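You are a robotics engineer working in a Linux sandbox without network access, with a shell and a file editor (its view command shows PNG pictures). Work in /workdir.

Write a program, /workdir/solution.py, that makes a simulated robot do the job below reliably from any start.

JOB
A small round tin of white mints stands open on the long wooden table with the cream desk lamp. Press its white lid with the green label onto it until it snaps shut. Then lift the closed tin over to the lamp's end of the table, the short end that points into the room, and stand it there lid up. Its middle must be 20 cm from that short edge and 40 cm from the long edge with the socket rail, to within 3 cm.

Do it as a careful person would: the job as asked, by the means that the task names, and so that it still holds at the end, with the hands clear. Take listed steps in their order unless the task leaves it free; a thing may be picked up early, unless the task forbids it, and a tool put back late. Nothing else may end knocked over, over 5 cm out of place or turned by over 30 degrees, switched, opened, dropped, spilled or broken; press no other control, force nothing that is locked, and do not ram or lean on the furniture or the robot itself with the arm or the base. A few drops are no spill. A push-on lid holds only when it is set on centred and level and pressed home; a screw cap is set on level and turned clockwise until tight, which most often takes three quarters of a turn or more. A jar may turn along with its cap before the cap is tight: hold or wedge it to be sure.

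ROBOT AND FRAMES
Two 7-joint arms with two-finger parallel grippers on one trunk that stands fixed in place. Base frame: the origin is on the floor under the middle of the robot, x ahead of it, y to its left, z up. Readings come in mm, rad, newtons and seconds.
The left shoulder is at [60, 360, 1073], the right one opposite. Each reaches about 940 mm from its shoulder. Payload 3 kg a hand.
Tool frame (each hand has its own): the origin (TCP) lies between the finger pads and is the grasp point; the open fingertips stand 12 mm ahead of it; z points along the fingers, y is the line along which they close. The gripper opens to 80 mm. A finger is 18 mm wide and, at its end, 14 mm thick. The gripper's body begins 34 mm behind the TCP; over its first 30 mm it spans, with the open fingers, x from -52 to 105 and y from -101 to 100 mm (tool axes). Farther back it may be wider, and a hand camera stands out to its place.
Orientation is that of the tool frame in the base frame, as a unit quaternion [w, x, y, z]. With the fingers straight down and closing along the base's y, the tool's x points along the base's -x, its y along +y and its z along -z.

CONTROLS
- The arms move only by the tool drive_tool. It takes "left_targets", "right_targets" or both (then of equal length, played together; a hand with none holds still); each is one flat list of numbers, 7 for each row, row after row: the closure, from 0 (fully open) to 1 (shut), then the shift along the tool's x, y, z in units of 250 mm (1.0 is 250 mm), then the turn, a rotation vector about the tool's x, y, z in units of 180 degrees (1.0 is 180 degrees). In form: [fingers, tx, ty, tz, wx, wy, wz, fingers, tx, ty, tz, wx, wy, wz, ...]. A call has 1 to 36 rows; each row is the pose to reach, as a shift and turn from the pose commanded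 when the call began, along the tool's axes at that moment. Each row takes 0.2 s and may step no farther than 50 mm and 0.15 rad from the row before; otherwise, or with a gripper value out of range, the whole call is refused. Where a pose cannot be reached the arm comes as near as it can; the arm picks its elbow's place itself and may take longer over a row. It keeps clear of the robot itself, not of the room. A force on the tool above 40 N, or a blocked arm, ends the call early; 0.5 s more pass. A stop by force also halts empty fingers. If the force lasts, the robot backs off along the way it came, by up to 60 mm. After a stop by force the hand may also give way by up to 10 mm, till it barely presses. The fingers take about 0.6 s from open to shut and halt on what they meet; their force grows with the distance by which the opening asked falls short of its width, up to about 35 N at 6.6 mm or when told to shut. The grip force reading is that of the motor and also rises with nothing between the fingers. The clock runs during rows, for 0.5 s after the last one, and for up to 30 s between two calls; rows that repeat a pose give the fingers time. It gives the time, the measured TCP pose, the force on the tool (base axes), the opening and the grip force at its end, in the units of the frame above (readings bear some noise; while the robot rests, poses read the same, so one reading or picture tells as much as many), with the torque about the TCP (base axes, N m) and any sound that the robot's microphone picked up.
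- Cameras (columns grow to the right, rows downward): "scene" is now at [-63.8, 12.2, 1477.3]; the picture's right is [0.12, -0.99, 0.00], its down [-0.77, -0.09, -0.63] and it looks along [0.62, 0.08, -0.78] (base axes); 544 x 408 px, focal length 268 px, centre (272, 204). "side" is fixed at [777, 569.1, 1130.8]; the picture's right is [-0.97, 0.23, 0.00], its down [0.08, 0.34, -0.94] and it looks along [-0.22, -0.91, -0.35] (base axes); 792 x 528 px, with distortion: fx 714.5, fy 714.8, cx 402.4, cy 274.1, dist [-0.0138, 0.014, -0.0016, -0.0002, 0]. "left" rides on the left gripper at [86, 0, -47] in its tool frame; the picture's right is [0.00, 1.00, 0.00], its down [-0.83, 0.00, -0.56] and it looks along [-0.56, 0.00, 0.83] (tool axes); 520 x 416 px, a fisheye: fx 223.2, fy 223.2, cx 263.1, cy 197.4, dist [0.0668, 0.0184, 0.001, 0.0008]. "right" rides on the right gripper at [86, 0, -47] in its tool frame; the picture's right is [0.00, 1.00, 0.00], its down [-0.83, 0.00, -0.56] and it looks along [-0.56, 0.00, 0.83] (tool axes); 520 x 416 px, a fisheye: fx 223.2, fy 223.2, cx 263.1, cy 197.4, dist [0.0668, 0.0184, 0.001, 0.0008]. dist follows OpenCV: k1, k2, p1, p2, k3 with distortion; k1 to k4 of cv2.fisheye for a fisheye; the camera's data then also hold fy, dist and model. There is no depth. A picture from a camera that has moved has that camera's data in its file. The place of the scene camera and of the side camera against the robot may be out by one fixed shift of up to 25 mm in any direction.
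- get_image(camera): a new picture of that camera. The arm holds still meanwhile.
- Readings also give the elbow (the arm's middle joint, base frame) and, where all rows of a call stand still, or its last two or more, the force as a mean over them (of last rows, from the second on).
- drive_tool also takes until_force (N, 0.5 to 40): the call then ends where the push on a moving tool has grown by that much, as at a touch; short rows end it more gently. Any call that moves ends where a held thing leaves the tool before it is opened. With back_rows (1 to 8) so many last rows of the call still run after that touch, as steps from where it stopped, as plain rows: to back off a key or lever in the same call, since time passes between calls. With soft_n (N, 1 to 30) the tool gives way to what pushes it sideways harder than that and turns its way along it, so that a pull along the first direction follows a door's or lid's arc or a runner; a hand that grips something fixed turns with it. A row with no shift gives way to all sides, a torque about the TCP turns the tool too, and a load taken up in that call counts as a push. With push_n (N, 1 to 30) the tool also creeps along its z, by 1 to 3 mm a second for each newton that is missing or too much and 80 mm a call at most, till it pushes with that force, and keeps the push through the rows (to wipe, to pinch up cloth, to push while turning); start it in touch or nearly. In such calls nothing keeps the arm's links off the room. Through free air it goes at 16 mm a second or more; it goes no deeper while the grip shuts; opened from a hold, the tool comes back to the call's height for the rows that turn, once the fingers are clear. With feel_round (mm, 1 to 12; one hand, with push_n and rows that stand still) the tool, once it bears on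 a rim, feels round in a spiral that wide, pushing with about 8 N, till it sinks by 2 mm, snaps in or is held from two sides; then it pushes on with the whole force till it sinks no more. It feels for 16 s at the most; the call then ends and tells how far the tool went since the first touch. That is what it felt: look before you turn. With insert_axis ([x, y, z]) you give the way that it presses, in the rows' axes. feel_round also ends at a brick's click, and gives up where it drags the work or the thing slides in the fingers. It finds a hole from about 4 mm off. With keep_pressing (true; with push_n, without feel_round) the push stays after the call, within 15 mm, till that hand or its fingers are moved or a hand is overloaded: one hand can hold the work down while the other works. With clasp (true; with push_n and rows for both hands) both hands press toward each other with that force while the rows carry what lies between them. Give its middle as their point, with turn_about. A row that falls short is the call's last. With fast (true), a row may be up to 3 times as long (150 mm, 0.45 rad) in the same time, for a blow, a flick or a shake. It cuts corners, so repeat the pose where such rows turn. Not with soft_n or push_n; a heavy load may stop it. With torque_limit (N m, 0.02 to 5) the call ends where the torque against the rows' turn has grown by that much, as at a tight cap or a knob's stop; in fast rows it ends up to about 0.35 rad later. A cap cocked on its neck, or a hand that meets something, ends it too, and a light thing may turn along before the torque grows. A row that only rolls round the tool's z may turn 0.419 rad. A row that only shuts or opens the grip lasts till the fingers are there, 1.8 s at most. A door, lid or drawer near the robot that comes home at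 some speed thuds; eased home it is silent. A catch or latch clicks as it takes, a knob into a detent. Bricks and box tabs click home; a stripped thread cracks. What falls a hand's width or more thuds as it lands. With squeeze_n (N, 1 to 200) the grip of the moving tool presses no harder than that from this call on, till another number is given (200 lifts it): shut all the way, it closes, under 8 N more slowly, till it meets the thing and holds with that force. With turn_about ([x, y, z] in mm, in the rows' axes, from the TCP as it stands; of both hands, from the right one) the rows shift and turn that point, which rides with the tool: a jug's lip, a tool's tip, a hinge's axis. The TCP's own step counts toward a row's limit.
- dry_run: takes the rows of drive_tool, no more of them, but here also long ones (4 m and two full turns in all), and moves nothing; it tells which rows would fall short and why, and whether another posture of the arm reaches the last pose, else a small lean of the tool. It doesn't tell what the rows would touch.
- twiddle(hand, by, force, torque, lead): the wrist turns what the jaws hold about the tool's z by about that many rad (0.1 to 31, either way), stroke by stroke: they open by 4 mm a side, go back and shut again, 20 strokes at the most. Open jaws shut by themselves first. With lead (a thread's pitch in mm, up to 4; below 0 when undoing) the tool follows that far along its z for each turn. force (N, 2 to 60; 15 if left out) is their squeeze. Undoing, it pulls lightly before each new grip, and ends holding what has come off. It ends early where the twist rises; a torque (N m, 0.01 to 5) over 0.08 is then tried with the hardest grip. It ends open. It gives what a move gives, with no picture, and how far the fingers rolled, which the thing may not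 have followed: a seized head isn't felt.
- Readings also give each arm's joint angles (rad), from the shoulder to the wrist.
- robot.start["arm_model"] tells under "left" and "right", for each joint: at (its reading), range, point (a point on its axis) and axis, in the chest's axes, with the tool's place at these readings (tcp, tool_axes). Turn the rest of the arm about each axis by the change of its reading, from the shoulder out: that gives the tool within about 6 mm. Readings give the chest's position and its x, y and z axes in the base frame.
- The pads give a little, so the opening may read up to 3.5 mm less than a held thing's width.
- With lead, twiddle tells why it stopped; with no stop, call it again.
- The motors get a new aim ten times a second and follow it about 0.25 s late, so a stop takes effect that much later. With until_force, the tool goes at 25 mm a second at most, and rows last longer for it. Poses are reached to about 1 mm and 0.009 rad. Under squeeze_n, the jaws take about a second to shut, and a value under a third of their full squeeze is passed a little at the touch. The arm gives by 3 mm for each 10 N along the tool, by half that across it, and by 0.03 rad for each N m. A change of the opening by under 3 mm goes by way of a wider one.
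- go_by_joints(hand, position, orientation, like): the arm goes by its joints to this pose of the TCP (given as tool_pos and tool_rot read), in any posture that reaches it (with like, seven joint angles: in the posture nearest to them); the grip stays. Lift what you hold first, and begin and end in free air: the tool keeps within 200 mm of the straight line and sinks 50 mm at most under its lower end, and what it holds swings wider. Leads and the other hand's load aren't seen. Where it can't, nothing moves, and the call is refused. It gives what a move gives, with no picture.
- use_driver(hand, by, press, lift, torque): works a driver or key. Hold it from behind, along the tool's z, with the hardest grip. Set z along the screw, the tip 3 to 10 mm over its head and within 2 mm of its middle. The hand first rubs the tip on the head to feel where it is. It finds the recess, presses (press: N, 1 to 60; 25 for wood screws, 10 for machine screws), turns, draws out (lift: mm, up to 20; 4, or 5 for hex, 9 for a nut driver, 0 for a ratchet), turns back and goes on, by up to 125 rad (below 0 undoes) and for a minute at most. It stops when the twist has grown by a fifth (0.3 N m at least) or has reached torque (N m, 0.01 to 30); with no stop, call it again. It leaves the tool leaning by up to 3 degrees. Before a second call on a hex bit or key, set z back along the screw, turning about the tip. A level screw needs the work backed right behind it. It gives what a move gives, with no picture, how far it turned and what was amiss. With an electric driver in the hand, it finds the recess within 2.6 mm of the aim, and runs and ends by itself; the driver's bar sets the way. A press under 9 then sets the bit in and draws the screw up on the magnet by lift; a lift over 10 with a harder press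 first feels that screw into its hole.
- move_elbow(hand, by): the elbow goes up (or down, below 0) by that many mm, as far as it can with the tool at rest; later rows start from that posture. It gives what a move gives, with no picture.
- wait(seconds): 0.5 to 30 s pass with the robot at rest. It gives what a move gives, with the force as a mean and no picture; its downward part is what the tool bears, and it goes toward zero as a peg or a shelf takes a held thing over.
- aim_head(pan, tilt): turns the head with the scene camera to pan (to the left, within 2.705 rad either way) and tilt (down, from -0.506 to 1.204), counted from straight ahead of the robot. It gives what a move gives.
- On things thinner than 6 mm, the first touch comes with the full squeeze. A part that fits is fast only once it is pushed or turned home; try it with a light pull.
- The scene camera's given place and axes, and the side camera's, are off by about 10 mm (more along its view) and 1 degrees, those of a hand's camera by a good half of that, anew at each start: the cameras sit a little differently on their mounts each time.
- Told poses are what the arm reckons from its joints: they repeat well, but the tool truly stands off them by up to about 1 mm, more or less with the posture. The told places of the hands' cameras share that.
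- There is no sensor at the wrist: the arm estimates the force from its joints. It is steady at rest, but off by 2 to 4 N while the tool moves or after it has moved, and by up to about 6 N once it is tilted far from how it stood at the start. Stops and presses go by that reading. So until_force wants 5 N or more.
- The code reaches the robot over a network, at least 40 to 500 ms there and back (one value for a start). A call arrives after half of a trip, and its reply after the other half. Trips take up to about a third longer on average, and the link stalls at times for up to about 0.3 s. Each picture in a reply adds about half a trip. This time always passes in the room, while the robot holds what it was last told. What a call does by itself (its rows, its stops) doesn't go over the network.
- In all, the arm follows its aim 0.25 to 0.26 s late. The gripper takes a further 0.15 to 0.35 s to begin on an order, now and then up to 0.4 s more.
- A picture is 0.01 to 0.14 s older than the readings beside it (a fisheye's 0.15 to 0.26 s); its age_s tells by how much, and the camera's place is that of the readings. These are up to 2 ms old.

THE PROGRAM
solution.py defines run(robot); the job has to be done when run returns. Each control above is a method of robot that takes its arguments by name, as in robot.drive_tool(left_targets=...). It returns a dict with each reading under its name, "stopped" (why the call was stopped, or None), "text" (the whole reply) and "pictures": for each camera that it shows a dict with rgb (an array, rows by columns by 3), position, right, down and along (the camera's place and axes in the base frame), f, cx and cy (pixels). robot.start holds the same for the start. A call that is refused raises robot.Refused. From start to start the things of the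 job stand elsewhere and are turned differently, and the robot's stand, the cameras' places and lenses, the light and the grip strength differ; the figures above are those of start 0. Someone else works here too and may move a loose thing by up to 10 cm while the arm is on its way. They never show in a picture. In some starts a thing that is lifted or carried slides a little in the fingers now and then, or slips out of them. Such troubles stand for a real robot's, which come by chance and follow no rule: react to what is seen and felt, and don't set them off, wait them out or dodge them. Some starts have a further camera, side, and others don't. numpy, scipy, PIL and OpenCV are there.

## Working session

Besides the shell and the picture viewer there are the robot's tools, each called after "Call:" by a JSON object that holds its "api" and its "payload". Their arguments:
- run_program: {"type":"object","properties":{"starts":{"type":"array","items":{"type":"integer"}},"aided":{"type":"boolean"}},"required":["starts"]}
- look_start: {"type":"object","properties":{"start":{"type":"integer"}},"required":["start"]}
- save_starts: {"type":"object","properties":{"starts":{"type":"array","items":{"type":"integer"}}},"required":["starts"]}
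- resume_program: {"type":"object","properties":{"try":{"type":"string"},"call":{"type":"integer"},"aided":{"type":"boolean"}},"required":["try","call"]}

Start 0 reads:
time: 0.0
left_tool_pos: [500.2, 158.5, 945.6]
left_tool_rot: [0.0, 0.0, 1.0, 0.0]
left_wrist_force: [0.0, 0.0, 0.0]
left_ft_torque: [0.0, 0.0, 0.0]
left_opening: 79.9
left_gripper_force: 0.2
left_joint angles: [0.347, 0.0, 0.082, 2.428, 0.0, 0.714, 0.429]
left_elbow: [135.2, 326.0, 1389.1]
right_tool_pos: [444.7, -336.0, 994.8]
right_tool_rot: [0.0, -0.001, 1.0, 0.0]
right_wrist_force: [0.0, 0.0, 0.0]
right_ft_torque: [0.0, 0.0, 0.0]
right_opening: 79.9
right_gripper_force: 0.0
right_joint angles: [0.019, -0.389, 0.044, 2.691, 0.021, 0.84, 0.044]
right_elbow: [16.2, -357.0, 1397.0]
chest position: [-0.1, 0.0, 1073.0]
chest axes: [[1.0, 0.0002, 0.0], [-0.0002, 1.0, 0.0], [0.0, 0.0, 1.0]]
head pan, tilt: [0.12, 0.894]
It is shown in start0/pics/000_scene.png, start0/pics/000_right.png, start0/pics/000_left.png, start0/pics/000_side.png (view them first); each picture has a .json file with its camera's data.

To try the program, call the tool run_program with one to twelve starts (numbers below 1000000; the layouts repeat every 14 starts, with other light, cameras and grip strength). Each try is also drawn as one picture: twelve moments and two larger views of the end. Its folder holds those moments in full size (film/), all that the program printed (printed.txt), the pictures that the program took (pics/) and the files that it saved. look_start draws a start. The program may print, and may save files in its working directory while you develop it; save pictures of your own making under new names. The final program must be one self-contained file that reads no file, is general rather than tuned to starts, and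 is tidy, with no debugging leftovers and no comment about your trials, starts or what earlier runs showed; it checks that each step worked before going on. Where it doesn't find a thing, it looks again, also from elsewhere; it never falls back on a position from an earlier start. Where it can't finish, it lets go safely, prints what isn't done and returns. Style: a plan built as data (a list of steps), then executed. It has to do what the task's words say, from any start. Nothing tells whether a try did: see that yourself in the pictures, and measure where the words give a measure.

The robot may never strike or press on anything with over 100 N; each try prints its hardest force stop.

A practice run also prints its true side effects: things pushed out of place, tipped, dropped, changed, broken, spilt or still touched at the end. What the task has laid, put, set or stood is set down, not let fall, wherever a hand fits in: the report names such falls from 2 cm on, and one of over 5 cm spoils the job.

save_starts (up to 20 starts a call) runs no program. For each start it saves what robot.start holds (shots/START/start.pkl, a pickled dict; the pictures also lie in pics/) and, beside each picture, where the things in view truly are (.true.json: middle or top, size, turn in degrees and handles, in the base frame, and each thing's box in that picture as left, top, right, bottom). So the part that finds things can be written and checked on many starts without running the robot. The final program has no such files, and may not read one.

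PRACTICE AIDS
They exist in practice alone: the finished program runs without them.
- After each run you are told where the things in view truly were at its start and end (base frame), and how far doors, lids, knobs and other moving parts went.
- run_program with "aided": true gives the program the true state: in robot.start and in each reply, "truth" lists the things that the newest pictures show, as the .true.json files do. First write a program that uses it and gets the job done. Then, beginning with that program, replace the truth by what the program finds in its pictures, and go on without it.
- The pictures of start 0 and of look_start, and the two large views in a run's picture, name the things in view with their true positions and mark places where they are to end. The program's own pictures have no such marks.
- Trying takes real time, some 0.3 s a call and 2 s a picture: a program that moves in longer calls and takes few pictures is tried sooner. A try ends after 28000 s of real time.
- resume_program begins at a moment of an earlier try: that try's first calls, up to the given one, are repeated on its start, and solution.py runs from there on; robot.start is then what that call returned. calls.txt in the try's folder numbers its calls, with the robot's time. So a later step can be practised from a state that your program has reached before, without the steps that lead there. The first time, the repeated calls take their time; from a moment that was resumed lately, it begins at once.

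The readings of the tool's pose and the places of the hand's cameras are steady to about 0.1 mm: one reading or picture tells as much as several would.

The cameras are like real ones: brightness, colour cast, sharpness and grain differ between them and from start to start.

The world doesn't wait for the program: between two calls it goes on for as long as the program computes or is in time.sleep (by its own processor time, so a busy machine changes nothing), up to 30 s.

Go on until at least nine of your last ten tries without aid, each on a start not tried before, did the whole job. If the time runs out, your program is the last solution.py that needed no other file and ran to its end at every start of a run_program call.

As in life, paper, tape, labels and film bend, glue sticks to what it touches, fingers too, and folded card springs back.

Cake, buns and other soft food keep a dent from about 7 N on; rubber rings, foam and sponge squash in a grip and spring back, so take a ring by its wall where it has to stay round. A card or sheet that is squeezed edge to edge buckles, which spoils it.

```bash
cd /workdir; ls -laR . | head -50; for f in start0/pics/*.json; do echo $f; cat $f; echo; done; nproc; free -g; python3 -c "import numpy, scipy, cv2, PIL; print(numpy.__version__, scipy.__version__, cv2.__version__, PIL.__version__)"
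```

```text
.:
total 16
drwxr-xr-x  4 agent agent 4096 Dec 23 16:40 .
drwxr-xr-x 22 root  root  4096 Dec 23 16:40 ..
drwxr-xr-x  2 agent agent 4096 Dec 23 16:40 pics
drwxr-xr-x  3 agent agent 4096 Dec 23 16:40 start0

./pics:
total 8
drwxr-xr-x 2 agent agent 4096 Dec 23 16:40 .
drwxr-xr-x 4 agent agent 4096 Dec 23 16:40 ..

./start0:
total 12
drwxr-xr-x 3 agent agent 4096 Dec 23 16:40 .
drwxr-xr-x 4 agent agent 4096 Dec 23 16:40 ..
drwxr-xr-x 2 agent agent 4096 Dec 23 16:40 pics

./start0/pics:
total 1800
drwxr-xr-x 2 agent agent   4096 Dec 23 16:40 .
drwxr-xr-x 3 agent agent   4096 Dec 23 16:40 ..
-rw-r--r-- 1 agent agent    267 Jan  1  1970 000_left.json
-rw-r--r-- 1 agent agent 381436 Jan  1  1970 000_left.png
-rw-r--r-- 1 agent agent    270 Jan  1  1970 000_right.json
-rw-r--r-- 1 agent agent 367195 Jan  1  1970 000_right.png
-rw-r--r-- 1 agent agent    195 Jan  1  1970 000_scene.json
-rw-r--r-- 1 agent agent 393325 Jan  1  1970 000_scene.png
-rw-r--r-- 1 agent agent    274 Jan  1  1970 000_side.json
-rw-r--r-- 1 agent agent 665273 Jan  1  1970 000_side.png
start0/pics/000_left.json
{"position": [415.3, 158.2, 993.1], "right": [0.0007, 1.0, -0.0013], "down": [0.8262, 0.0002, 0.5634], "along": [0.5634, -0.0014, -0.8262], "f": 223.2, "cx": 263.1, "cy": 197.4, "fy": 223.2, "dist": [0.0668, 0.0184, 0.001, 0.0008], "model": "fisheye", "age_s": 0.209}
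start0/pics/000_right.json
{"position": [358.6, -335.4, 1041.7], "right": [-0.0007, 1.0, -0.0018], "down": [0.8261, 0.0015, 0.5635], "along": [0.5635, -0.0011, -0.8261], "f": 223.2, "cx": 263.1, "cy": 197.4, "fy": 223.2, "dist": [0.0668, 0.0184, 0.001, 0.0008], "model": "fisheye", "age_s": 0.216}
start0/pics/000_scene.json
{"position": [-63.8, 12.2, 1477.3], "right": [0.1209, -0.9927, 0.0], "down": [-0.7738, -0.0942, -0.6263], "along": [0.6217, 0.0757, -0.7795], "f": 268.3, "cx": 272.0, "cy": 204.0, "age_s": 0.045}
start0/pics/000_side.json
{"position": [777.0, 569.1, 1130.8], "right": [-0.9727, 0.2323, 0.0], "down": [0.0808, 0.3385, -0.9375], "along": [-0.2178, -0.9118, -0.348], "f": 714.5, "cx": 402.4, "cy": 274.1, "fy": 714.8, "dist": [-0.0138, 0.014, -0.0016, -0.0002, 0], "model": "radial", "age_s": 0.036}
2
               total        used        free      shared  buff/cache   available
Mem:               3           0           3           0           0           3
Swap:              0           0           0
2.3.5 1.16.1 4.12.0 12.3.0
```

View /workdir/start0/pics/000_scene.png

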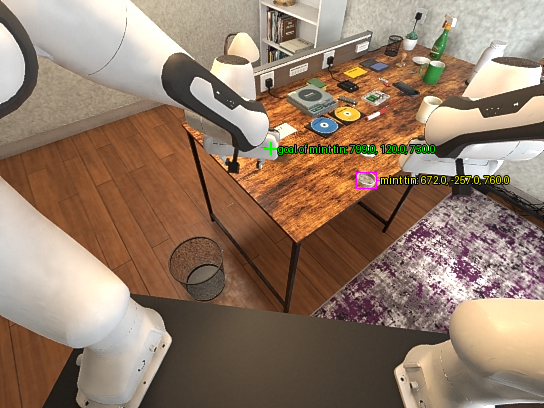

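View /workdir/start0/pics/000_right.png

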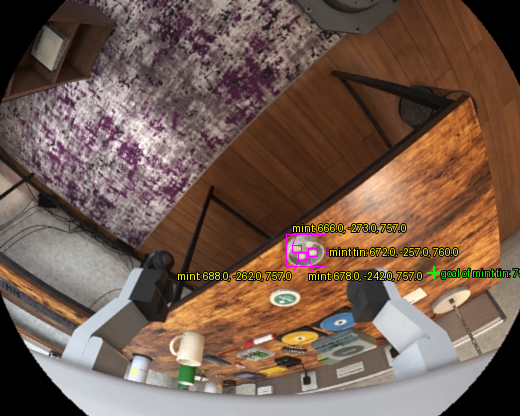

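View /workdir/start0/pics/000_left.png

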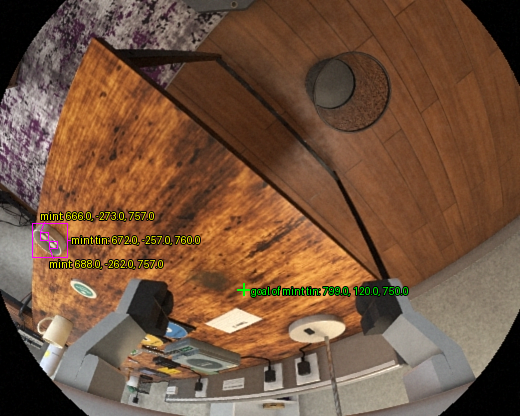

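View /workdir/start0/pics/000_side.png

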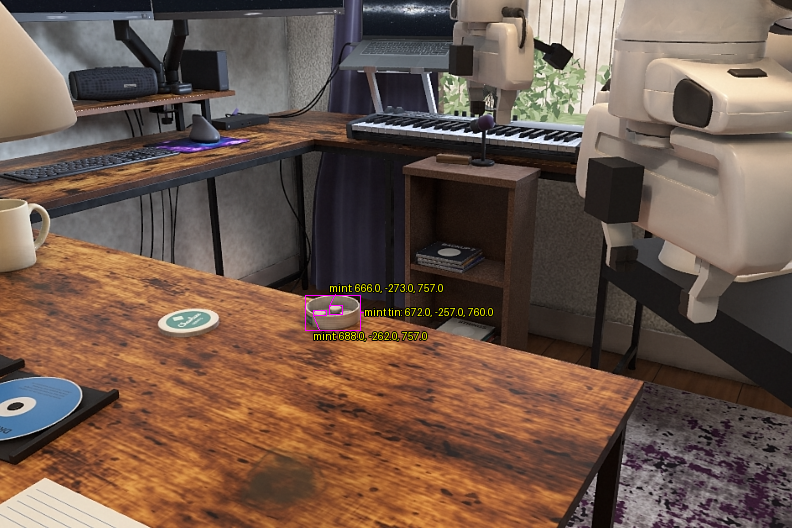

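Call:
{"api": "save_starts", "payload": {"starts": [0,1,2,3,4,5,6,7,8,9,10,11,12,13,14,15,16,17,18,19]}}

```text
shots/0: start.pkl, pics/000_scene.true.json, pics/000_right.true.json, pics/000_left.true.json, pics/000_side.true.json
shots/1: start.pkl, pics/000_scene.true.json, pics/000_right.true.json, pics/000_left.true.json, pics/000_side.true.json
shots/2: start.pkl, pics/000_scene.true.json, pics/000_right.true.json, pics/000_left.true.json, pics/000_side.true.json
shots/3: start.pkl, pics/000_scene.true.json, pics/000_right.true.json, pics/000_left.true.json, pics/000_side.true.json
shots/4: start.pkl, pics/000_scene.true.json, pics/000_right.true.json, pics/000_left.true.json, pics/000_side.true.json
shots/5: start.pkl, pics/000_scene.true.json, pics/000_right.true.json, pics/000_left.true.json, pics/000_side.true.json
shots/6: start.pkl, pics/000_scene.true.json, pics/000_right.true.json, pics/000_left.true.json, pics/000_side.true.json
shots/7: start.pkl, pics/000_scene.true.json, pics/000_right.true.json, pics/000_left.true.json, pics/000_side.true.json
shots/8: start.pkl, pics/000_scene.true.json, pics/000_right.true.json, pics/000_left.true.json, pics/000_side.true.json
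shots/9: start.pkl, pics/000_scene.true.json, pics/000_right.true.json, pics/000_left.true.json, pics/000_side.true.json
shots/10: start.pkl, pics/000_scene.true.json, pics/000_right.true.json, pics/000_left.true.json, pics/000_side.true.json
shots/11: start.pkl, pics/000_scene.true.json, pics/000_right.true.json, pics/000_left.true.json, pics/000_side.true.json
shots/12: start.pkl, pics/000_scene.true.json, pics/000_right.true.json, pics/000_left.true.json, pics/000_side.true.json
shots/13: start.pkl, pics/000_scene.true.json, pics/000_right.true.json, pics/000_left.true.json, pics/000_side.true.json
shots/14: start.pkl, pics/000_scene.true.json, pics/000_right.true.json, pics/000_left.true.json, pics/000_side.true.json
shots/15: start.pkl, pics/000_scene.true.json, pics/000_right.true.json, pics/000_left.true.json, pics/000_side.true.json
shots/16: start.pkl, pics/000_scene.true.json, pics/000_right.true.json, pics/000_left.true.json, pics/000_side.true.json
shots/17: start.pkl, pics/000_scene.true.json, pics/000_right.true.json, pics/000_left.true.json, pics/000_side.true.json
shots/18: start.pkl, pics/000_scene.true.json, pics/000_right.true.json, pics/000_left.true.json, pics/000_side.true.json
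shots/19: start.pkl, pics/000_scene.true.json, pics/000_right.true.json, pics/000_left.true.json, pics/000_side.true.json
```

```bash
cd /workdir; ls shots/0 shots/0/pics shots/1/pics; for f in shots/0/pics/*.true.json; do echo $f; cat $f; echo; done; python3 -c "
import pickle
d=pickle.load(open('shots/0/start.pkl','rb'))
for k,v in d.items():
    if k=='pictures':
        for c,p in v.items(): print(c,{a:(b if a!='rgb' else b.shape) for a,b in p.items()})
    else: print(k,':',v)
"
```

```text
shots/0:
pics
start.pkl

shots/0/pics:
000_left.json
000_left.png
000_left.true.json
000_right.json
000_right.png
000_right.true.json
000_scene.json
000_scene.png
000_scene.true.json
000_side.json
000_side.png
000_side.true.json

shots/1/pics:
000_left.json
000_left.png
000_left.true.json
000_right.json
000_right.png
000_right.true.json
000_scene.json
000_scene.png
000_scene.true.json
000_side.json
000_side.png
000_side.true.json
shots/0/pics/000_left.true.json
{"time_s": 0.0, "things": [{"name": "mint tin", "centre": [672.0, -257.0, 760.0], "size": [68.0, 68.0, 20.0], "yaw": 67.0, "tilt": 0, "foot_top_z": [750.0, 769.0], "box": [32, 223, 67, 257]}, {"name": "work wing", "top": [1153.0, -233.0, 750.0], "size": [760.0, 1360.0], "yaw": -135.0}, {"name": "mint", "centre": [666.0, -273.0, 757.0], "size": [16.0, 16.0, 6.0], "yaw": 67.0, "tilt": 0, "foot_top_z": [754.0, 760.0], "box": [40, 232, 48, 240]}, {"name": "mint", "centre": [678.0, -242.0, 757.0], "size": [16.0, 16.0, 6.0], "yaw": 67.0, "tilt": 0, "foot_top_z": [754.0, 760.0]}, {"name": "mint", "centre": [688.0, -262.0, 757.0], "size": [16.0, 16.0, 6.0], "yaw": 67.0, "tilt": 0, "foot_top_z": [754.0, 760.0], "box": [49, 241, 57, 248]}]}
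shots/0/pics/000_right.true.json
{"time_s": 0.0, "things": [{"name": "mint tin", "centre": [672.0, -257.0, 760.0], "size": [68.0, 68.0, 20.0], "yaw": 67.0, "tilt": 0, "foot_top_z": [750.0, 769.0], "box": [286, 234, 325, 266]}, {"name": "work wing", "top": [1153.0, -233.0, 750.0], "size": [760.0, 1360.0], "yaw": -135.0}, {"name": "mint", "centre": [666.0, -273.0, 757.0], "size": [16.0, 16.0, 6.0], "yaw": 67.0, "tilt": 0, "foot_top_z": [754.0, 760.0], "box": [292, 245, 301, 252]}, {"name": "mint", "centre": [678.0, -242.0, 757.0], "size": [16.0, 16.0, 6.0], "yaw": 67.0, "tilt": 0, "foot_top_z": [754.0, 760.0], "box": [308, 248, 317, 256]}, {"name": "mint", "centre": [688.0, -262.0, 757.0], "size": [16.0, 16.0, 6.0], "yaw": 67.0, "tilt": 0, "foot_top_z": [754.0, 760.0], "box": [298, 252, 306, 260]}]}
shots/0/pics/000_scene.true.json
{"time_s": 0.0, "things": [{"name": "mint tin", "centre": [672.0, -257.0, 760.0], "size": [68.0, 68.0, 20.0], "yaw": 67.0, "tilt": 0, "foot_top_z": [750.0, 769.0], "box": [356, 172, 376, 188]}, {"name": "work wing", "top": [1153.0, -233.0, 750.0], "size": [760.0, 1360.0], "yaw": -135.0}, {"name": "mint", "centre": [666.0, -273.0, 757.0], "size": [16.0, 16.0, 6.0], "yaw": 67.0, "tilt": 0, "foot_top_z": [754.0, 760.0]}, {"name": "mint", "centre": [678.0, -242.0, 757.0], "size": [16.0, 16.0, 6.0], "yaw": 67.0, "tilt": 0, "foot_top_z": [754.0, 760.0]}, {"name": "mint", "centre": [688.0, -262.0, 757.0], "size": [16.0, 16.0, 6.0], "yaw": 67.0, "tilt": 0, "foot_top_z": [754.0, 760.0]}]}
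shots/0/pics/000_side.true.json
{"time_s": 0.0, "things": [{"name": "mint tin", "centre": [672.0, -257.0, 760.0], "size": [68.0, 68.0, 20.0], "yaw": 67.0, "tilt": 0, "foot_top_z": [750.0, 769.0], "box": [305, 295, 360, 330]}, {"name": "work wing", "top": [1153.0, -233.0, 750.0], "size": [760.0, 1360.0], "yaw": -135.0}, {"name": "mint", "centre": [666.0, -273.0, 757.0], "size": [16.0, 16.0, 6.0], "yaw": 67.0, "tilt": 0, "foot_top_z": [754.0, 760.0], "box": [329, 305, 342, 314]}, {"name": "mint", "centre": [678.0, -242.0, 757.0], "size": [16.0, 16.0, 6.0], "yaw": 67.0, "tilt": 0, "foot_top_z": [754.0, 760.0]}, {"name": "mint", "centre": [688.0, -262.0, 757.0], "size": [16.0, 16.0, 6.0], "yaw": 67.0, "tilt": 0, "foot_top_z": [754.0, 760.0], "box": [313, 310, 326, 315]}]}
stopped : None
text : time: 0.0
left_tool_pos: [500.2, 158.5, 945.6]
left_tool_rot: [0.0, 0.0, 1.0, 0.0]
left_wrist_force: [0.0, 0.0, 0.0]
left_ft_torque: [0.0, 0.0, 0.0]
left_opening: 79.9
left_gripper_force: 0.2
left_joint angles: [0.347, 0.0, 0.082, 2.428, 0.0, 0.714, 0.429]
left_elbow: [135.2, 326.0, 1389.1]
right_tool_pos: [444.7, -336.0, 994.8]
right_tool_rot: [0.0, -0.001, 1.0, 0.0]
right_wrist_force: [0.0, 0.0, 0.0]
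right_ft_torque: [0.0, 0.0, 0.0]
right_opening: 79.9
right_gripper_force: 0.0
right_joint angles: [0.019, -0.389, 0.044, 2.691, 0.021, 0.84, 0.044]
right_elbow: [16.2, -357.0, 1397.0]
chest position: [-0.1, 0.0, 1073.0]
chest axes: [[1.0, 0.0002, 0.0], [-0.0002, 1.0, 0.0], [0.0, 0.0, 1.0]]
head pan, tilt: [0.12, 0.894]
time : 0.0
left_tool_pos : [500.2, 158.5, 945.6]
left_tool_rot : [0.0, 0.0, 1.0, 0.0]
left_wrist_force : [0.0, 0.0, 0.0]
left_ft_torque : [0.0, 0.0, 0.0]
left_opening : 79.9
left_gripper_force : 0.2
left_joint angles : [0.347, 0.0, 0.082, 2.428, 0.0, 0.714, 0.429]
left_elbow : [135.2, 326.0, 1389.1]
right_tool_pos : [444.7, -336.0, 994.8]
right_tool_rot : [0.0, -0.001, 1.0, 0.0]
right_wrist_force : [0.0, 0.0, 0.0]
right_ft_torque : [0.0, 0.0, 0.0]
right_opening : 79.9
right_gripper_force : 0.0
right_joint angles : [0.019, -0.389, 0.044, 2.691, 0.021, 0.84, 0.044]
right_elbow : [16.2, -357.0, 1397.0]
chest position : [-0.1, 0.0, 1073.0]
chest axes : [[1.0, 0.0002, 0.0], [-0.0002, 1.0, 0.0], [0.0, 0.0, 1.0]]
head pan, tilt : [0.12, 0.894]
scene {'position': array([ -63.8,   12.2, 1477.3]), 'right': array([ 0.1209, -0.9927,  0.    ]), 'down': array([-0.7738, -0.0942, -0.6263]), 'along': array([ 0.6217,  0.0757, -0.7795]), 'f': 268.3, 'cx': 272.0, 'cy': 204.0, 'age_s': 0.045, 'rgb': (408, 544, 3)}
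right {'position': array([ 358.6, -335.4, 1041.7]), 'right': array([-7.0e-04,  1.0e+00, -1.8e-03]), 'down': array([0.8261, 0.0015, 0.5635]), 'along': array([ 0.5635, -0.0011, -0.8261]), 'f': 223.2, 'cx': 263.1, 'cy': 197.4, 'fy': 223.2, 'dist': array([0.0668, 0.0184, 0.001 , 0.0008]), 'model': 'fisheye', 'age_s': 0.216, 'rgb': (416, 520, 3)}
left {'position': array([415.3, 158.2, 993.1]), 'right': array([ 7.0e-04,  1.0e+00, -1.3e-03]), 'down': array([8.262e-01, 2.000e-04, 5.634e-01]), 'along': array([ 0.5634, -0.0014, -0.8262]), 'f': 223.2, 'cx': 263.1, 'cy': 197.4, 'fy': 223.2, 'dist': array([0.0668, 0.0184, 0.001 , 0.0008]), 'model': 'fisheye', 'age_s': 0.209, 'rgb': (416, 520, 3)}
side {'position': array([ 777. ,  569.1, 1130.8]), 'right': array([-0.9727,  0.2323,  0.    ]), 'down': array([ 0.0808,  0.3385, -0.9375]), 'along': array([-0.2178, -0.9118, -0.348 ]), 'f': 714.5, 'cx': 402.4, 'cy': 274.1, 'fy': 714.8, 'dist': array([-0.0138,  0.014 , -0.0016, -0.0002,  0.    ]), 'model': 'radial', 'age_s': 0.036, 'rgb': (528, 792, 3)}
arm_model : {'left': {'at': [0.3475, -0.00017, 0.08186, 2.42845, -0.00017, 0.71314, 0.42935], 'range': [[-2.86234, 2.86234], [-1.72788, 1.72788], [-2.86234, 2.86234], [0.10472, 3.03687], [-2.86234, 2.86234], [-0.57596, 3.12414], [-3.64774, 2.07694]], 'point': [[60.0, 360.0, 0.0], [60.0, 360.0, 0.0], [60.0, 360.0, 316.0], [135.0, 325.7, 316.0], [420.1, 195.1, 79.6], [420.1, 195.1, 79.6], [500.2, 158.5, -27.4]], 'axis': [[0.0, 0.0, -1.0], [0.3405, 0.9402, 0.0], [0.0001, 0.0, -1.0], [0.4163, 0.9092, 0.0], [-0.5949, 0.2724, 0.7562], [0.4164, 0.9092, 0.0001], [-0.0002, 0.0, 1.0]], 'slides': [False, False, False, False, False, False, False], 'tcp': [500.2, 158.5, -127.4], 'tool_axes': [[-1.0, 0.0001, -0.0002], [0.0001, 1.0, 0.0], [0.0002, 0.0, -1.0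]]}, 'right': {'at': [0.01972, -0.38921, 0.04346, 2.6913, 0.02164, 0.83915, 0.04433], 'range': [[-2.86234, 2.86234], [-1.72788, 1.72788], [-2.86234, 2.86234], [0.10472, 3.03687], [-2.86234, 2.86234], [-0.57596, 3.12414], [-3.64774, 2.07694]], 'point': [[60.0, -360.0, 0.0], [60.0, -360.0, 0.0], [-59.9, -362.4, 292.4], [16.3, -357.3, 323.6], [356.7, -340.1, 128.6], [356.7, -340.1, 128.6], [444.6, -336.2, 21.6]], 'axis': [[0.0, 0.0, 1.0], [-0.0197, 0.9998, 0.0], [-0.3795, -0.0075, 0.9252], [-0.0598, 0.9981, -0.0165], [0.7435, 0.0335, -0.6679], [-0.0454, 0.999, -0.0004], [0.0002, -0.0004, -1.0]], 'slides': [False, False, False, False, False, False, False], 'tcp': [444.7, -336.2, -78.4], 'tool_axes': [[-1.0, -0.0011, -0.0002], [-0.0011, 1.0, -0.0004], [0.0002, -0.0004, -1.0]]}}
```

```bash
cd /workdir; mkdir -p dev; cat > dev/summ.py <<'E'
import pickle, json, glob, numpy as np
from PIL import Image
for s in range(20):
    d=pickle.load(open(f'shots/{s}/start.pkl','rb'))
    th={}
    for f in glob.glob(f'shots/{s}/pics/*.true.json'):
        for t in json.load(open(f))['things']:
            if t['name']!='mint': th[t['name']]=t
    print(s, list(d['pictures']), d['left_tool_pos'], d['right_tool_pos'], d['head pan, tilt'], d['chest position'])
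    for n,t in th.items(): print('    ',n,{k:v for k,v in t.items() if k not in('name','box')})
ims=[Image.fromarray(pickle.load(open(f'shots/{s}/start.pkl','rb'))['pictures']['scene']['rgb']) for s in range(20)]
for k in range(0,20,6):
    M=Image.new('RGB',(544*3,408*2))
    for i,im in enumerate(ims[k:k+6]): M.paste(im,((i%3)*544,(i//3)*408))
    M.save(f'dev/scene_{k}.png')
E
python3 dev/summ.py
```

```text
0 ['scene', 'right', 'left', 'side'] [500.2, 158.5, 945.6] [444.7, -336.0, 994.8] [0.12, 0.894] [-0.1, 0.0, 1073.0]
     mint tin {'centre': [672.0, -257.0, 760.0], 'size': [68.0, 68.0, 20.0], 'yaw': 67.0, 'tilt': 0, 'foot_top_z': [750.0, 769.0]}
     work wing {'top': [1153.0, -233.0, 750.0], 'size': [760.0, 1360.0], 'yaw': -135.0}
1 ['scene', 'right', 'left', 'side'] [606.3, 235.6, 961.1] [647.9, -252.2, 970.4] [-0.182, 0.815] [-0.1, 0.1, 1073.0]
     mint tin {'centre': [516.0, -1.0, 760.0], 'size': [68.0, 68.0, 20.0], 'yaw': -31.0, 'tilt': 0, 'foot_top_z': [750.0, 769.0]}
     work wing {'top': [1117.0, -198.0, 750.0], 'size': [760.0, 1360.0], 'yaw': -135.0}
     mint tin lid {'centre': [813.0, -247.0, 753.0], 'size': [75.0, 74.0, 7.0], 'yaw': -135.0, 'tilt': 0, 'foot_top_z': [750.0, 757.0]}
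     desk lamp {'centre': [905.0, 297.0, 946.0], 'size': [140.0, 220.0, 392.0], 'yaw': -45.0, 'tilt': 0, 'foot_top_z': [750.0, 1142.0]}
     lamp switch {'centre': [908.0, 300.0, 774.0], 'moves': 'turns', 'axis': [-0.71, 0.71, 0.0], 'pivot': [909.0, 301.0, 772.0], 'now': -12.0, 'shut_open': [-12.0, 12.0]}
     session card {'centre': [898.0, 120.0, 751.0], 'size': [127.0, 76.0, 2.0], 'yaw': -43.0, 'tilt': 0, 'foot_top_z': [750.0, 752.0]}
     music disc {'centre': [969.0, -71.0, 757.0], 'size': [120.0, 120.0, 1.0], 'yaw': -36.0, 'tilt': 0, 'foot_top_z': [757.0, 758.0]}
     disc tray {'centre': [969.0, -71.0, 755.0], 'size': [142.0, 125.0, 10.0], 'yaw': -36.0, 'tilt': 0, 'foot_top_z': [750.0, 759.0]}
2 ['scene', 'right', 'left', 'side'] [571.3, 146.0, 980.5] [522.1, -277.4, 1049.8] [-0.237, 0.925] [-0.1, -0.1, 1073.0]
     mint tin {'centre': [576.0, 37.0, 760.0], 'size': [68.0, 68.0, 20.0], 'yaw': 21.0, 'tilt': 0, 'foot_top_z': [750.0, 769.0]}
     work wing {'top': [1082.0, -233.0, 750.0], 'size': [760.0, 1360.0], 'yaw': -135.0}
     desk lamp {'centre': [870.0, 262.0, 946.0], 'size': [140.0, 220.0, 392.0], 'yaw': -45.0, 'tilt': 0, 'foot_top_z': [750.0, 1142.0]}
     session card {'centre': [863.0, 85.0, 751.0], 'size': [127.0, 76.0, 2.0], 'yaw': -43.0, 'tilt': 0, 'foot_top_z': [750.0, 752.0]}
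     lamp switch {'centre': [873.0, 265.0, 774.0], 'moves': 'turns', 'axis': [-0.71, 0.71, 0.0], 'pivot': [873.0, 265.0, 772.0], 'now': -12.0, 'shut_open': [-12.0, 12.0]}
     mint tin lid {'centre': [778.0, -283.0, 753.0], 'size': [75.0, 74.0, 7.0], 'yaw': -135.0, 'tilt': 0, 'foot_top_z': [750.0, 757.0]}
3 ['scene', 'right', 'left', 'side'] [535.4, 201.5, 1045.7] [462.7, -249.9, 964.2] [0.175, 0.656] [-0.2, -0.0, 1072.9]
     mint tin {'centre': [670.0, -83.0, 760.0], 'size': [68.0, 68.0, 20.0], 'yaw': -59.0, 'tilt': 0, 'foot_top_z': [750.0, 769.0]}
     work wing {'top': [1153.0, -163.0, 750.0], 'size': [760.0, 1360.0], 'yaw': -135.0}
     mint tin lid {'centre': [849.0, -212.0, 753.0], 'size': [75.0, 74.0, 7.0], 'yaw': -135.0, 'tilt': 0, 'foot_top_z': [750.0, 757.0]}
4 ['scene', 'right', 'left', 'side'] [483.4, 208.2, 1054.2] [557.2, -190.6, 948.8] [0.04, 1.021] [-0.1, -0.0, 1073.0]
     mint tin {'centre': [568.0, 6.0, 760.0], 'size': [68.0, 68.0, 20.0], 'yaw': -39.0, 'tilt': 0, 'foot_top_z': [750.0, 769.0]}
     work wing {'top': [1082.0, -163.0, 750.0], 'size': [760.0, 1360.0], 'yaw': -135.0}
     mint tin lid {'centre': [778.0, -212.0, 753.0], 'size': [75.0, 74.0, 7.0], 'yaw': -135.0, 'tilt': 0, 'foot_top_z': [750.0, 757.0]}
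     disc tray {'centre': [933.0, -35.0, 755.0], 'size': [142.0, 125.0, 10.0], 'yaw': -36.0, 'tilt': 0, 'foot_top_z': [750.0, 759.0]}
5 ['scene', 'right', 'left', 'side'] [597.7, 301.0, 951.3] [624.9, -311.6, 1027.5] [-0.113, 0.902] [0.1, -0.1, 1073.1]
     mint tin {'centre': [575.0, 29.0, 760.0], 'size': [68.0, 68.0, 20.0], 'yaw': 160.0, 'tilt': 0, 'foot_top_z': [750.0, 769.0]}
     work wing {'top': [1153.0, -162.0, 750.0], 'size': [760.0, 1360.0], 'yaw': -135.0}
     desk lamp {'centre': [941.0, 333.0, 946.0], 'size': [140.0, 220.0, 392.0], 'yaw': -45.0, 'tilt': 0, 'foot_top_z': [750.0, 1142.0]}
     mint tin lid {'centre': [849.0, -212.0, 753.0], 'size': [75.0, 74.0, 7.0], 'yaw': -135.0, 'tilt': 0, 'foot_top_z': [750.0, 757.0]}
     lamp switch {'centre': [944.0, 336.0, 774.0], 'moves': 'turns', 'axis': [-0.71, 0.71, 0.0], 'pivot': [944.0, 336.0, 772.0], 'now': -12.0, 'shut_open': [-12.0, 12.0]}
     session card {'centre': [933.0, 156.0, 751.0], 'size': [127.0, 76.0, 2.0], 'yaw': -43.0, 'tilt': 0, 'foot_top_z': [750.0, 752.0]}
6 ['scene', 'right', 'left', 'side'] [518.8, 104.9, 1029.2] [554.2, -327.5, 997.0] [-0.159, 0.909] [-0.1, -0.1, 1073.0]
     mint tin {'centre': [553.0, -138.0, 760.0], 'size': [68.0, 68.0, 20.0], 'yaw': -37.0, 'tilt': 0, 'foot_top_z': [750.0, 769.0]}
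     work wing {'top': [1117.0, -198.0, 750.0], 'size': [760.0, 1360.0], 'yaw': -135.0}
     mint tin lid {'centre': [813.0, -247.0, 753.0], 'size': [75.0, 74.0, 7.0], 'yaw': -135.0, 'tilt': 0, 'foot_top_z': [750.0, 757.0]}
7 ['scene', 'right', 'left', 'side'] [610.9, 189.2, 956.8] [563.7, -238.5, 981.6] [0.106, 0.826] [0.1, -0.1, 1073.1]
     mint tin {'centre': [585.0, -43.0, 760.0], 'size': [68.0, 68.0, 20.0], 'yaw': -58.0, 'tilt': 0, 'foot_top_z': [750.0, 769.0]}
     work wing {'top': [1117.0, -198.0, 750.0], 'size': [760.0, 1360.0], 'yaw': -135.0}
     desk lamp {'centre': [905.0, 297.0, 946.0], 'size': [140.0, 220.0, 392.0], 'yaw': -45.0, 'tilt': 0, 'foot_top_z': [750.0, 1142.0]}
     mint tin lid {'centre': [813.0, -247.0, 753.0], 'size': [75.0, 74.0, 7.0], 'yaw': -135.0, 'tilt': 0, 'foot_top_z': [750.0, 757.0]}
     session card {'centre': [898.0, 120.0, 751.0], 'size': [127.0, 76.0, 2.0], 'yaw': -43.0, 'tilt': 0, 'foot_top_z': [750.0, 752.0]}
     lamp switch {'centre': [908.0, 300.0, 774.0], 'moves': 'turns', 'axis': [-0.71, 0.71, 0.0], 'pivot': [909.0, 301.0, 772.0], 'now': -12.0, 'shut_open': [-12.0, 12.0]}
8 ['scene', 'right', 'left', 'side'] [597.2, 251.0, 966.8] [563.9, -338.7, 992.1] [-0.309, 0.876] [0.1, -0.1, 1073.0]
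     mint tin {'centre': [595.0, -49.0, 760.0], 'size': [68.0, 68.0, 20.0], 'yaw': 67.0, 'tilt': 0, 'foot_top_z': [750.0, 769.0]}
     work wing {'top': [1117.0, -198.0, 750.0], 'size': [760.0, 1360.0], 'yaw': -135.0}
     desk lamp {'centre': [905.0, 297.0, 946.0], 'size': [140.0, 220.0, 392.0], 'yaw': -45.0, 'tilt': 0, 'foot_top_z': [750.0, 1142.0]}
     mint tin lid {'centre': [813.0, -247.0, 753.0], 'size': [75.0, 74.0, 7.0], 'yaw': -135.0, 'tilt': 0, 'foot_top_z': [750.0, 757.0]}
     lamp switch {'centre': [908.0, 300.0, 774.0], 'moves': 'turns', 'axis': [-0.71, 0.71, 0.0], 'pivot': [909.0, 301.0, 772.0], 'now': -12.0, 'shut_open': [-12.0, 12.0]}
     session card {'centre': [898.0, 120.0, 751.0], 'size': [127.0, 76.0, 2.0], 'yaw': -43.0, 'tilt': 0, 'foot_top_z': [750.0, 752.0]}
9 ['scene', 'right', 'left', 'side'] [523.3, 196.2, 982.7] [638.9, -215.3, 948.5] [0.124, 0.867] [-0.1, 0.1, 1073.1]
     mint tin {'centre': [788.0, 57.0, 760.0], 'size': [68.0, 68.0, 20.0], 'yaw': 54.0, 'tilt': 0, 'foot_top_z': [750.0, 769.0]}
     work wing {'top': [1117.0, -198.0, 750.0], 'size': [760.0, 1360.0], 'yaw': -135.0}
     mint tin lid {'centre': [813.0, -247.0, 753.0], 'size': [75.0, 74.0, 7.0], 'yaw': -135.0, 'tilt': 0, 'foot_top_z': [750.0, 757.0]}
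     disc tray {'centre': [969.0, -71.0, 755.0], 'size': [142.0, 125.0, 10.0], 'yaw': -36.0, 'tilt': 0, 'foot_top_z': [750.0, 759.0]}
     music disc {'centre': [969.0, -71.0, 757.0], 'size': [120.0, 120.0, 1.0], 'yaw': -36.0, 'tilt': 0, 'foot_top_z': [757.0, 758.0]}
     desk lamp {'centre': [905.0, 297.0, 946.0], 'size': [140.0, 220.0, 392.0], 'yaw': -45.0, 'tilt': 0, 'foot_top_z': [750.0, 1142.0]}
     session card {'centre': [898.0, 120.0, 751.0], 'size': [127.0, 76.0, 2.0], 'yaw': -43.0, 'tilt': 0, 'foot_top_z': [750.0, 752.0]}
10 ['scene', 'right', 'left', 'side'] [530.5, 168.1, 956.4] [561.5, -283.2, 1035.7] [0.18, 0.901] [0.1, 0.0, 1073.0]
     mint tin {'centre': [745.0, -49.0, 760.0], 'size': [68.0, 68.0, 20.0], 'yaw': 156.0, 'tilt': 0, 'foot_top_z': [750.0, 769.0]}
     work wing {'top': [1082.0, -162.0, 750.0], 'size': [760.0, 1360.0], 'yaw': -135.0}
     mint tin lid {'centre': [778.0, -212.0, 753.0], 'size': [75.0, 74.0, 7.0], 'yaw': -135.0, 'tilt': 0, 'foot_top_z': [750.0, 757.0]}
     session card {'centre': [863.0, 156.0, 751.0], 'size': [127.0, 76.0, 2.0], 'yaw': -43.0, 'tilt': 0, 'foot_top_z': [750.0, 752.0]}
     desk lamp {'centre': [870.0, 333.0, 946.0], 'size': [140.0, 220.0, 392.0], 'yaw': -45.0, 'tilt': 0, 'foot_top_z': [750.0, 1142.0]}
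     lamp switch {'centre': [873.0, 336.0, 774.0], 'moves': 'turns', 'axis': [-0.71, 0.71, 0.0], 'pivot': [873.0, 336.0, 772.0], 'now': -12.0, 'shut_open': [-12.0, 12.0]}
11 ['scene', 'right', 'left', 'side'] [651.4, 152.6, 972.6] [542.6, -360.7, 986.6] [-0.241, 0.742] [-0.0, -0.0, 1073.0]
     mint tin {'centre': [661.0, -43.0, 760.0], 'size': [68.0, 68.0, 20.0], 'yaw': 42.0, 'tilt': 0, 'foot_top_z': [750.0, 769.0]}
     work wing {'top': [1117.0, -269.0, 750.0], 'size': [760.0, 1360.0], 'yaw': -135.0}
     desk lamp {'centre': [905.0, 226.0, 946.0], 'size': [140.0, 220.0, 392.0], 'yaw': -45.0, 'tilt': 0, 'foot_top_z': [750.0, 1142.0]}
     lamp switch {'centre': [908.0, 230.0, 774.0], 'moves': 'turns', 'axis': [-0.71, 0.71, 0.0], 'pivot': [909.0, 230.0, 772.0], 'now': -12.0, 'shut_open': [-12.0, 12.0]}
     session card {'centre': [898.0, 49.0, 751.0], 'size': [127.0, 76.0, 2.0], 'yaw': -43.0, 'tilt': 0, 'foot_top_z': [750.0, 752.0]}
     mint tin lid {'centre': [813.0, -318.0, 753.0], 'size': [75.0, 74.0, 7.0], 'yaw': -135.0, 'tilt': 0, 'foot_top_z': [750.0, 757.0]}
12 ['scene', 'right', 'left', 'side'] [582.7, 172.6, 1050.6] [546.8, -267.6, 971.8] [0.187, 0.728] [-0.0, 0.1, 1073.0]
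     mint tin {'centre': [819.0, 27.0, 760.0], 'size': [68.0, 68.0, 20.0], 'yaw': -150.0, 'tilt': 0, 'foot_top_z': [750.0, 769.0]}
     work wing {'top': [1117.0, -198.0, 750.0], 'size': [760.0, 1360.0], 'yaw': -135.0}
     mint tin lid {'centre': [813.0, -247.0, 753.0], 'size': [75.0, 74.0, 7.0], 'yaw': -135.0, 'tilt': 0, 'foot_top_z': [750.0, 757.0]}
     desk lamp {'centre': [905.0, 297.0, 946.0], 'size': [140.0, 220.0, 392.0], 'yaw': -45.0, 'tilt': 0, 'foot_top_z': [750.0, 1142.0]}
     session card {'centre': [898.0, 120.0, 751.0], 'size': [127.0, 76.0, 2.0], 'yaw': -43.0, 'tilt': 0, 'foot_top_z': [750.0, 752.0]}
     lamp switch {'centre': [908.0, 300.0, 774.0], 'moves': 'turns', 'axis': [-0.71, 0.71, 0.0], 'pivot': [909.0, 301.0, 772.0], 'now': -12.0, 'shut_open': [-12.0, 12.0]}
13 ['scene', 'right', 'left', 'side'] [607.8, 302.3, 998.5] [460.7, -262.8, 947.2] [0.082, 0.883] [-0.1, 0.1, 1073.0]
     mint tin {'centre': [655.0, 40.0, 760.0], 'size': [68.0, 68.0, 20.0], 'yaw': 120.0, 'tilt': 0, 'foot_top_z': [750.0, 769.0]}
     work wing {'top': [1117.0, -198.0, 750.0], 'size': [760.0, 1360.0], 'yaw': -135.0}
     desk lamp {'centre': [905.0, 297.0, 946.0], 'size': [140.0, 220.0, 392.0], 'yaw': -45.0, 'tilt': 0, 'foot_top_z': [750.0, 1142.0]}
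     lamp switch {'centre': [908.0, 300.0, 774.0], 'moves': 'turns', 'axis': [-0.71, 0.71, 0.0], 'pivot': [909.0, 301.0, 772.0], 'now': -12.0, 'shut_open': [-12.0, 12.0]}
     mint tin lid {'centre': [813.0, -247.0, 753.0], 'size': [75.0, 74.0, 7.0], 'yaw': -135.0, 'tilt': 0, 'foot_top_z': [750.0, 757.0]}
     session card {'centre': [898.0, 120.0, 751.0], 'size': [127.0, 76.0, 2.0], 'yaw': -43.0, 'tilt': 0, 'foot_top_z': [750.0, 752.0]}
14 ['scene', 'right', 'left', 'side'] [481.0, 60.0, 1018.4] [444.3, -330.6, 1028.4] [0.082, 0.698] [0.1, -0.0, 1072.9]
     mint tin {'centre': [672.0, -257.0, 760.0], 'size': [68.0, 68.0, 20.0], 'yaw': 67.0, 'tilt': 0, 'foot_top_z': [750.0, 769.0]}
     work wing {'top': [1153.0, -233.0, 750.0], 'size': [760.0, 1360.0], 'yaw': -135.0}
15 ['scene', 'right', 'left', 'side'] [512.6, 178.1, 992.1] [588.0, -323.6, 981.2] [0.037, 0.764] [0.3, -0.1, 1073.1]
     mint tin {'centre': [516.0, -1.0, 760.0], 'size': [68.0, 68.0, 20.0], 'yaw': -31.0, 'tilt': 0, 'foot_top_z': [750.0, 769.0]}
     work wing {'top': [1117.0, -198.0, 750.0], 'size': [760.0, 1360.0], 'yaw': -135.0}
     mint tin lid {'centre': [813.0, -247.0, 753.0], 'size': [75.0, 74.0, 7.0], 'yaw': -135.0, 'tilt': 0, 'foot_top_z': [750.0, 757.0]}
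     desk lamp {'centre': [905.0, 297.0, 946.0], 'size': [140.0, 220.0, 392.0], 'yaw': -45.0, 'tilt': 0, 'foot_top_z': [750.0, 1142.0]}
16 ['scene', 'right', 'left', 'side'] [511.3, 195.1, 972.2] [503.2, -207.3, 1039.3] [0.065, 0.911] [-0.1, -0.1, 1073.0]
     mint tin {'centre': [576.0, 37.0, 760.0], 'size': [68.0, 68.0, 20.0], 'yaw': 21.0, 'tilt': 0, 'foot_top_z': [750.0, 769.0]}
     work wing {'top': [1082.0, -233.0, 750.0], 'size': [760.0, 1360.0], 'yaw': -135.0}
     desk lamp {'centre': [870.0, 262.0, 946.0], 'size': [140.0, 220.0, 392.0], 'yaw': -45.0, 'tilt': 0, 'foot_top_z': [750.0, 1142.0]}
     mint tin lid {'centre': [778.0, -283.0, 753.0], 'size': [75.0, 74.0, 7.0], 'yaw': -135.0, 'tilt': 0, 'foot_top_z': [750.0, 757.0]}
     lamp switch {'centre': [873.0, 265.0, 774.0], 'moves': 'turns', 'axis': [-0.71, 0.71, 0.0], 'pivot': [873.0, 265.0, 772.0], 'now': -12.0, 'shut_open': [-12.0, 12.0]}
     session card {'centre': [863.0, 85.0, 751.0], 'size': [127.0, 76.0, 2.0], 'yaw': -43.0, 'tilt': 0, 'foot_top_z': [750.0, 752.0]}
17 ['scene', 'right', 'left', 'side'] [516.3, 137.6, 1046.7] [621.6, -243.9, 988.9] [-0.201, 0.822] [-0.0, -0.1, 1073.0]
     mint tin {'centre': [670.0, -83.0, 760.0], 'size': [68.0, 68.0, 20.0], 'yaw': -59.0, 'tilt': 0, 'foot_top_z': [750.0, 769.0]}
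     work wing {'top': [1153.0, -162.0, 750.0], 'size': [760.0, 1360.0], 'yaw': -135.0}
     mint tin lid {'centre': [849.0, -212.0, 753.0], 'size': [75.0, 74.0, 7.0], 'yaw': -135.0, 'tilt': 0, 'foot_top_z': [750.0, 757.0]}
18 ['scene', 'right', 'left', 'side'] [507.7, 200.6, 961.8] [512.7, -164.7, 985.3] [0.23, 0.84] [-0.1, -0.0, 1073.0]
     mint tin {'centre': [568.0, 6.0, 760.0], 'size': [68.0, 68.0, 20.0], 'yaw': -39.0, 'tilt': 0, 'foot_top_z': [750.0, 769.0]}
     work wing {'top': [1082.0, -162.0, 750.0], 'size': [760.0, 1360.0], 'yaw': -135.0}
     mint tin lid {'centre': [778.0, -212.0, 753.0], 'size': [75.0, 74.0, 7.0], 'yaw': -135.0, 'tilt': 0, 'foot_top_z': [750.0, 757.0]}
     desk lamp {'centre': [870.0, 333.0, 946.0], 'size': [140.0, 220.0, 392.0], 'yaw': -45.0, 'tilt': 0, 'foot_top_z': [750.0, 1142.0]}
     session card {'centre': [863.0, 156.0, 751.0], 'size': [127.0, 76.0, 2.0], 'yaw': -43.0, 'tilt': 0, 'foot_top_z': [750.0, 752.0]}
     lamp switch {'centre': [873.0, 336.0, 774.0], 'moves': 'turns', 'axis': [-0.71, 0.71, 0.0], 'pivot': [873.0, 336.0, 772.0], 'now': -12.0, 'shut_open': [-12.0, 12.0]}
19 ['scene', 'right', 'left', 'side'] [521.8, 229.2, 1006.0] [478.1, -186.6, 1052.3] [-0.031, 0.925] [-0.1, 0.2, 1072.9]
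     mint tin {'centre': [575.0, 29.0, 760.0], 'size': [68.0, 68.0, 20.0], 'yaw': 160.0, 'tilt': 0, 'foot_top_z': [750.0, 769.0]}
     work wing {'top': [1153.0, -163.0, 750.0], 'size': [760.0, 1360.0], 'yaw': -135.0}
```

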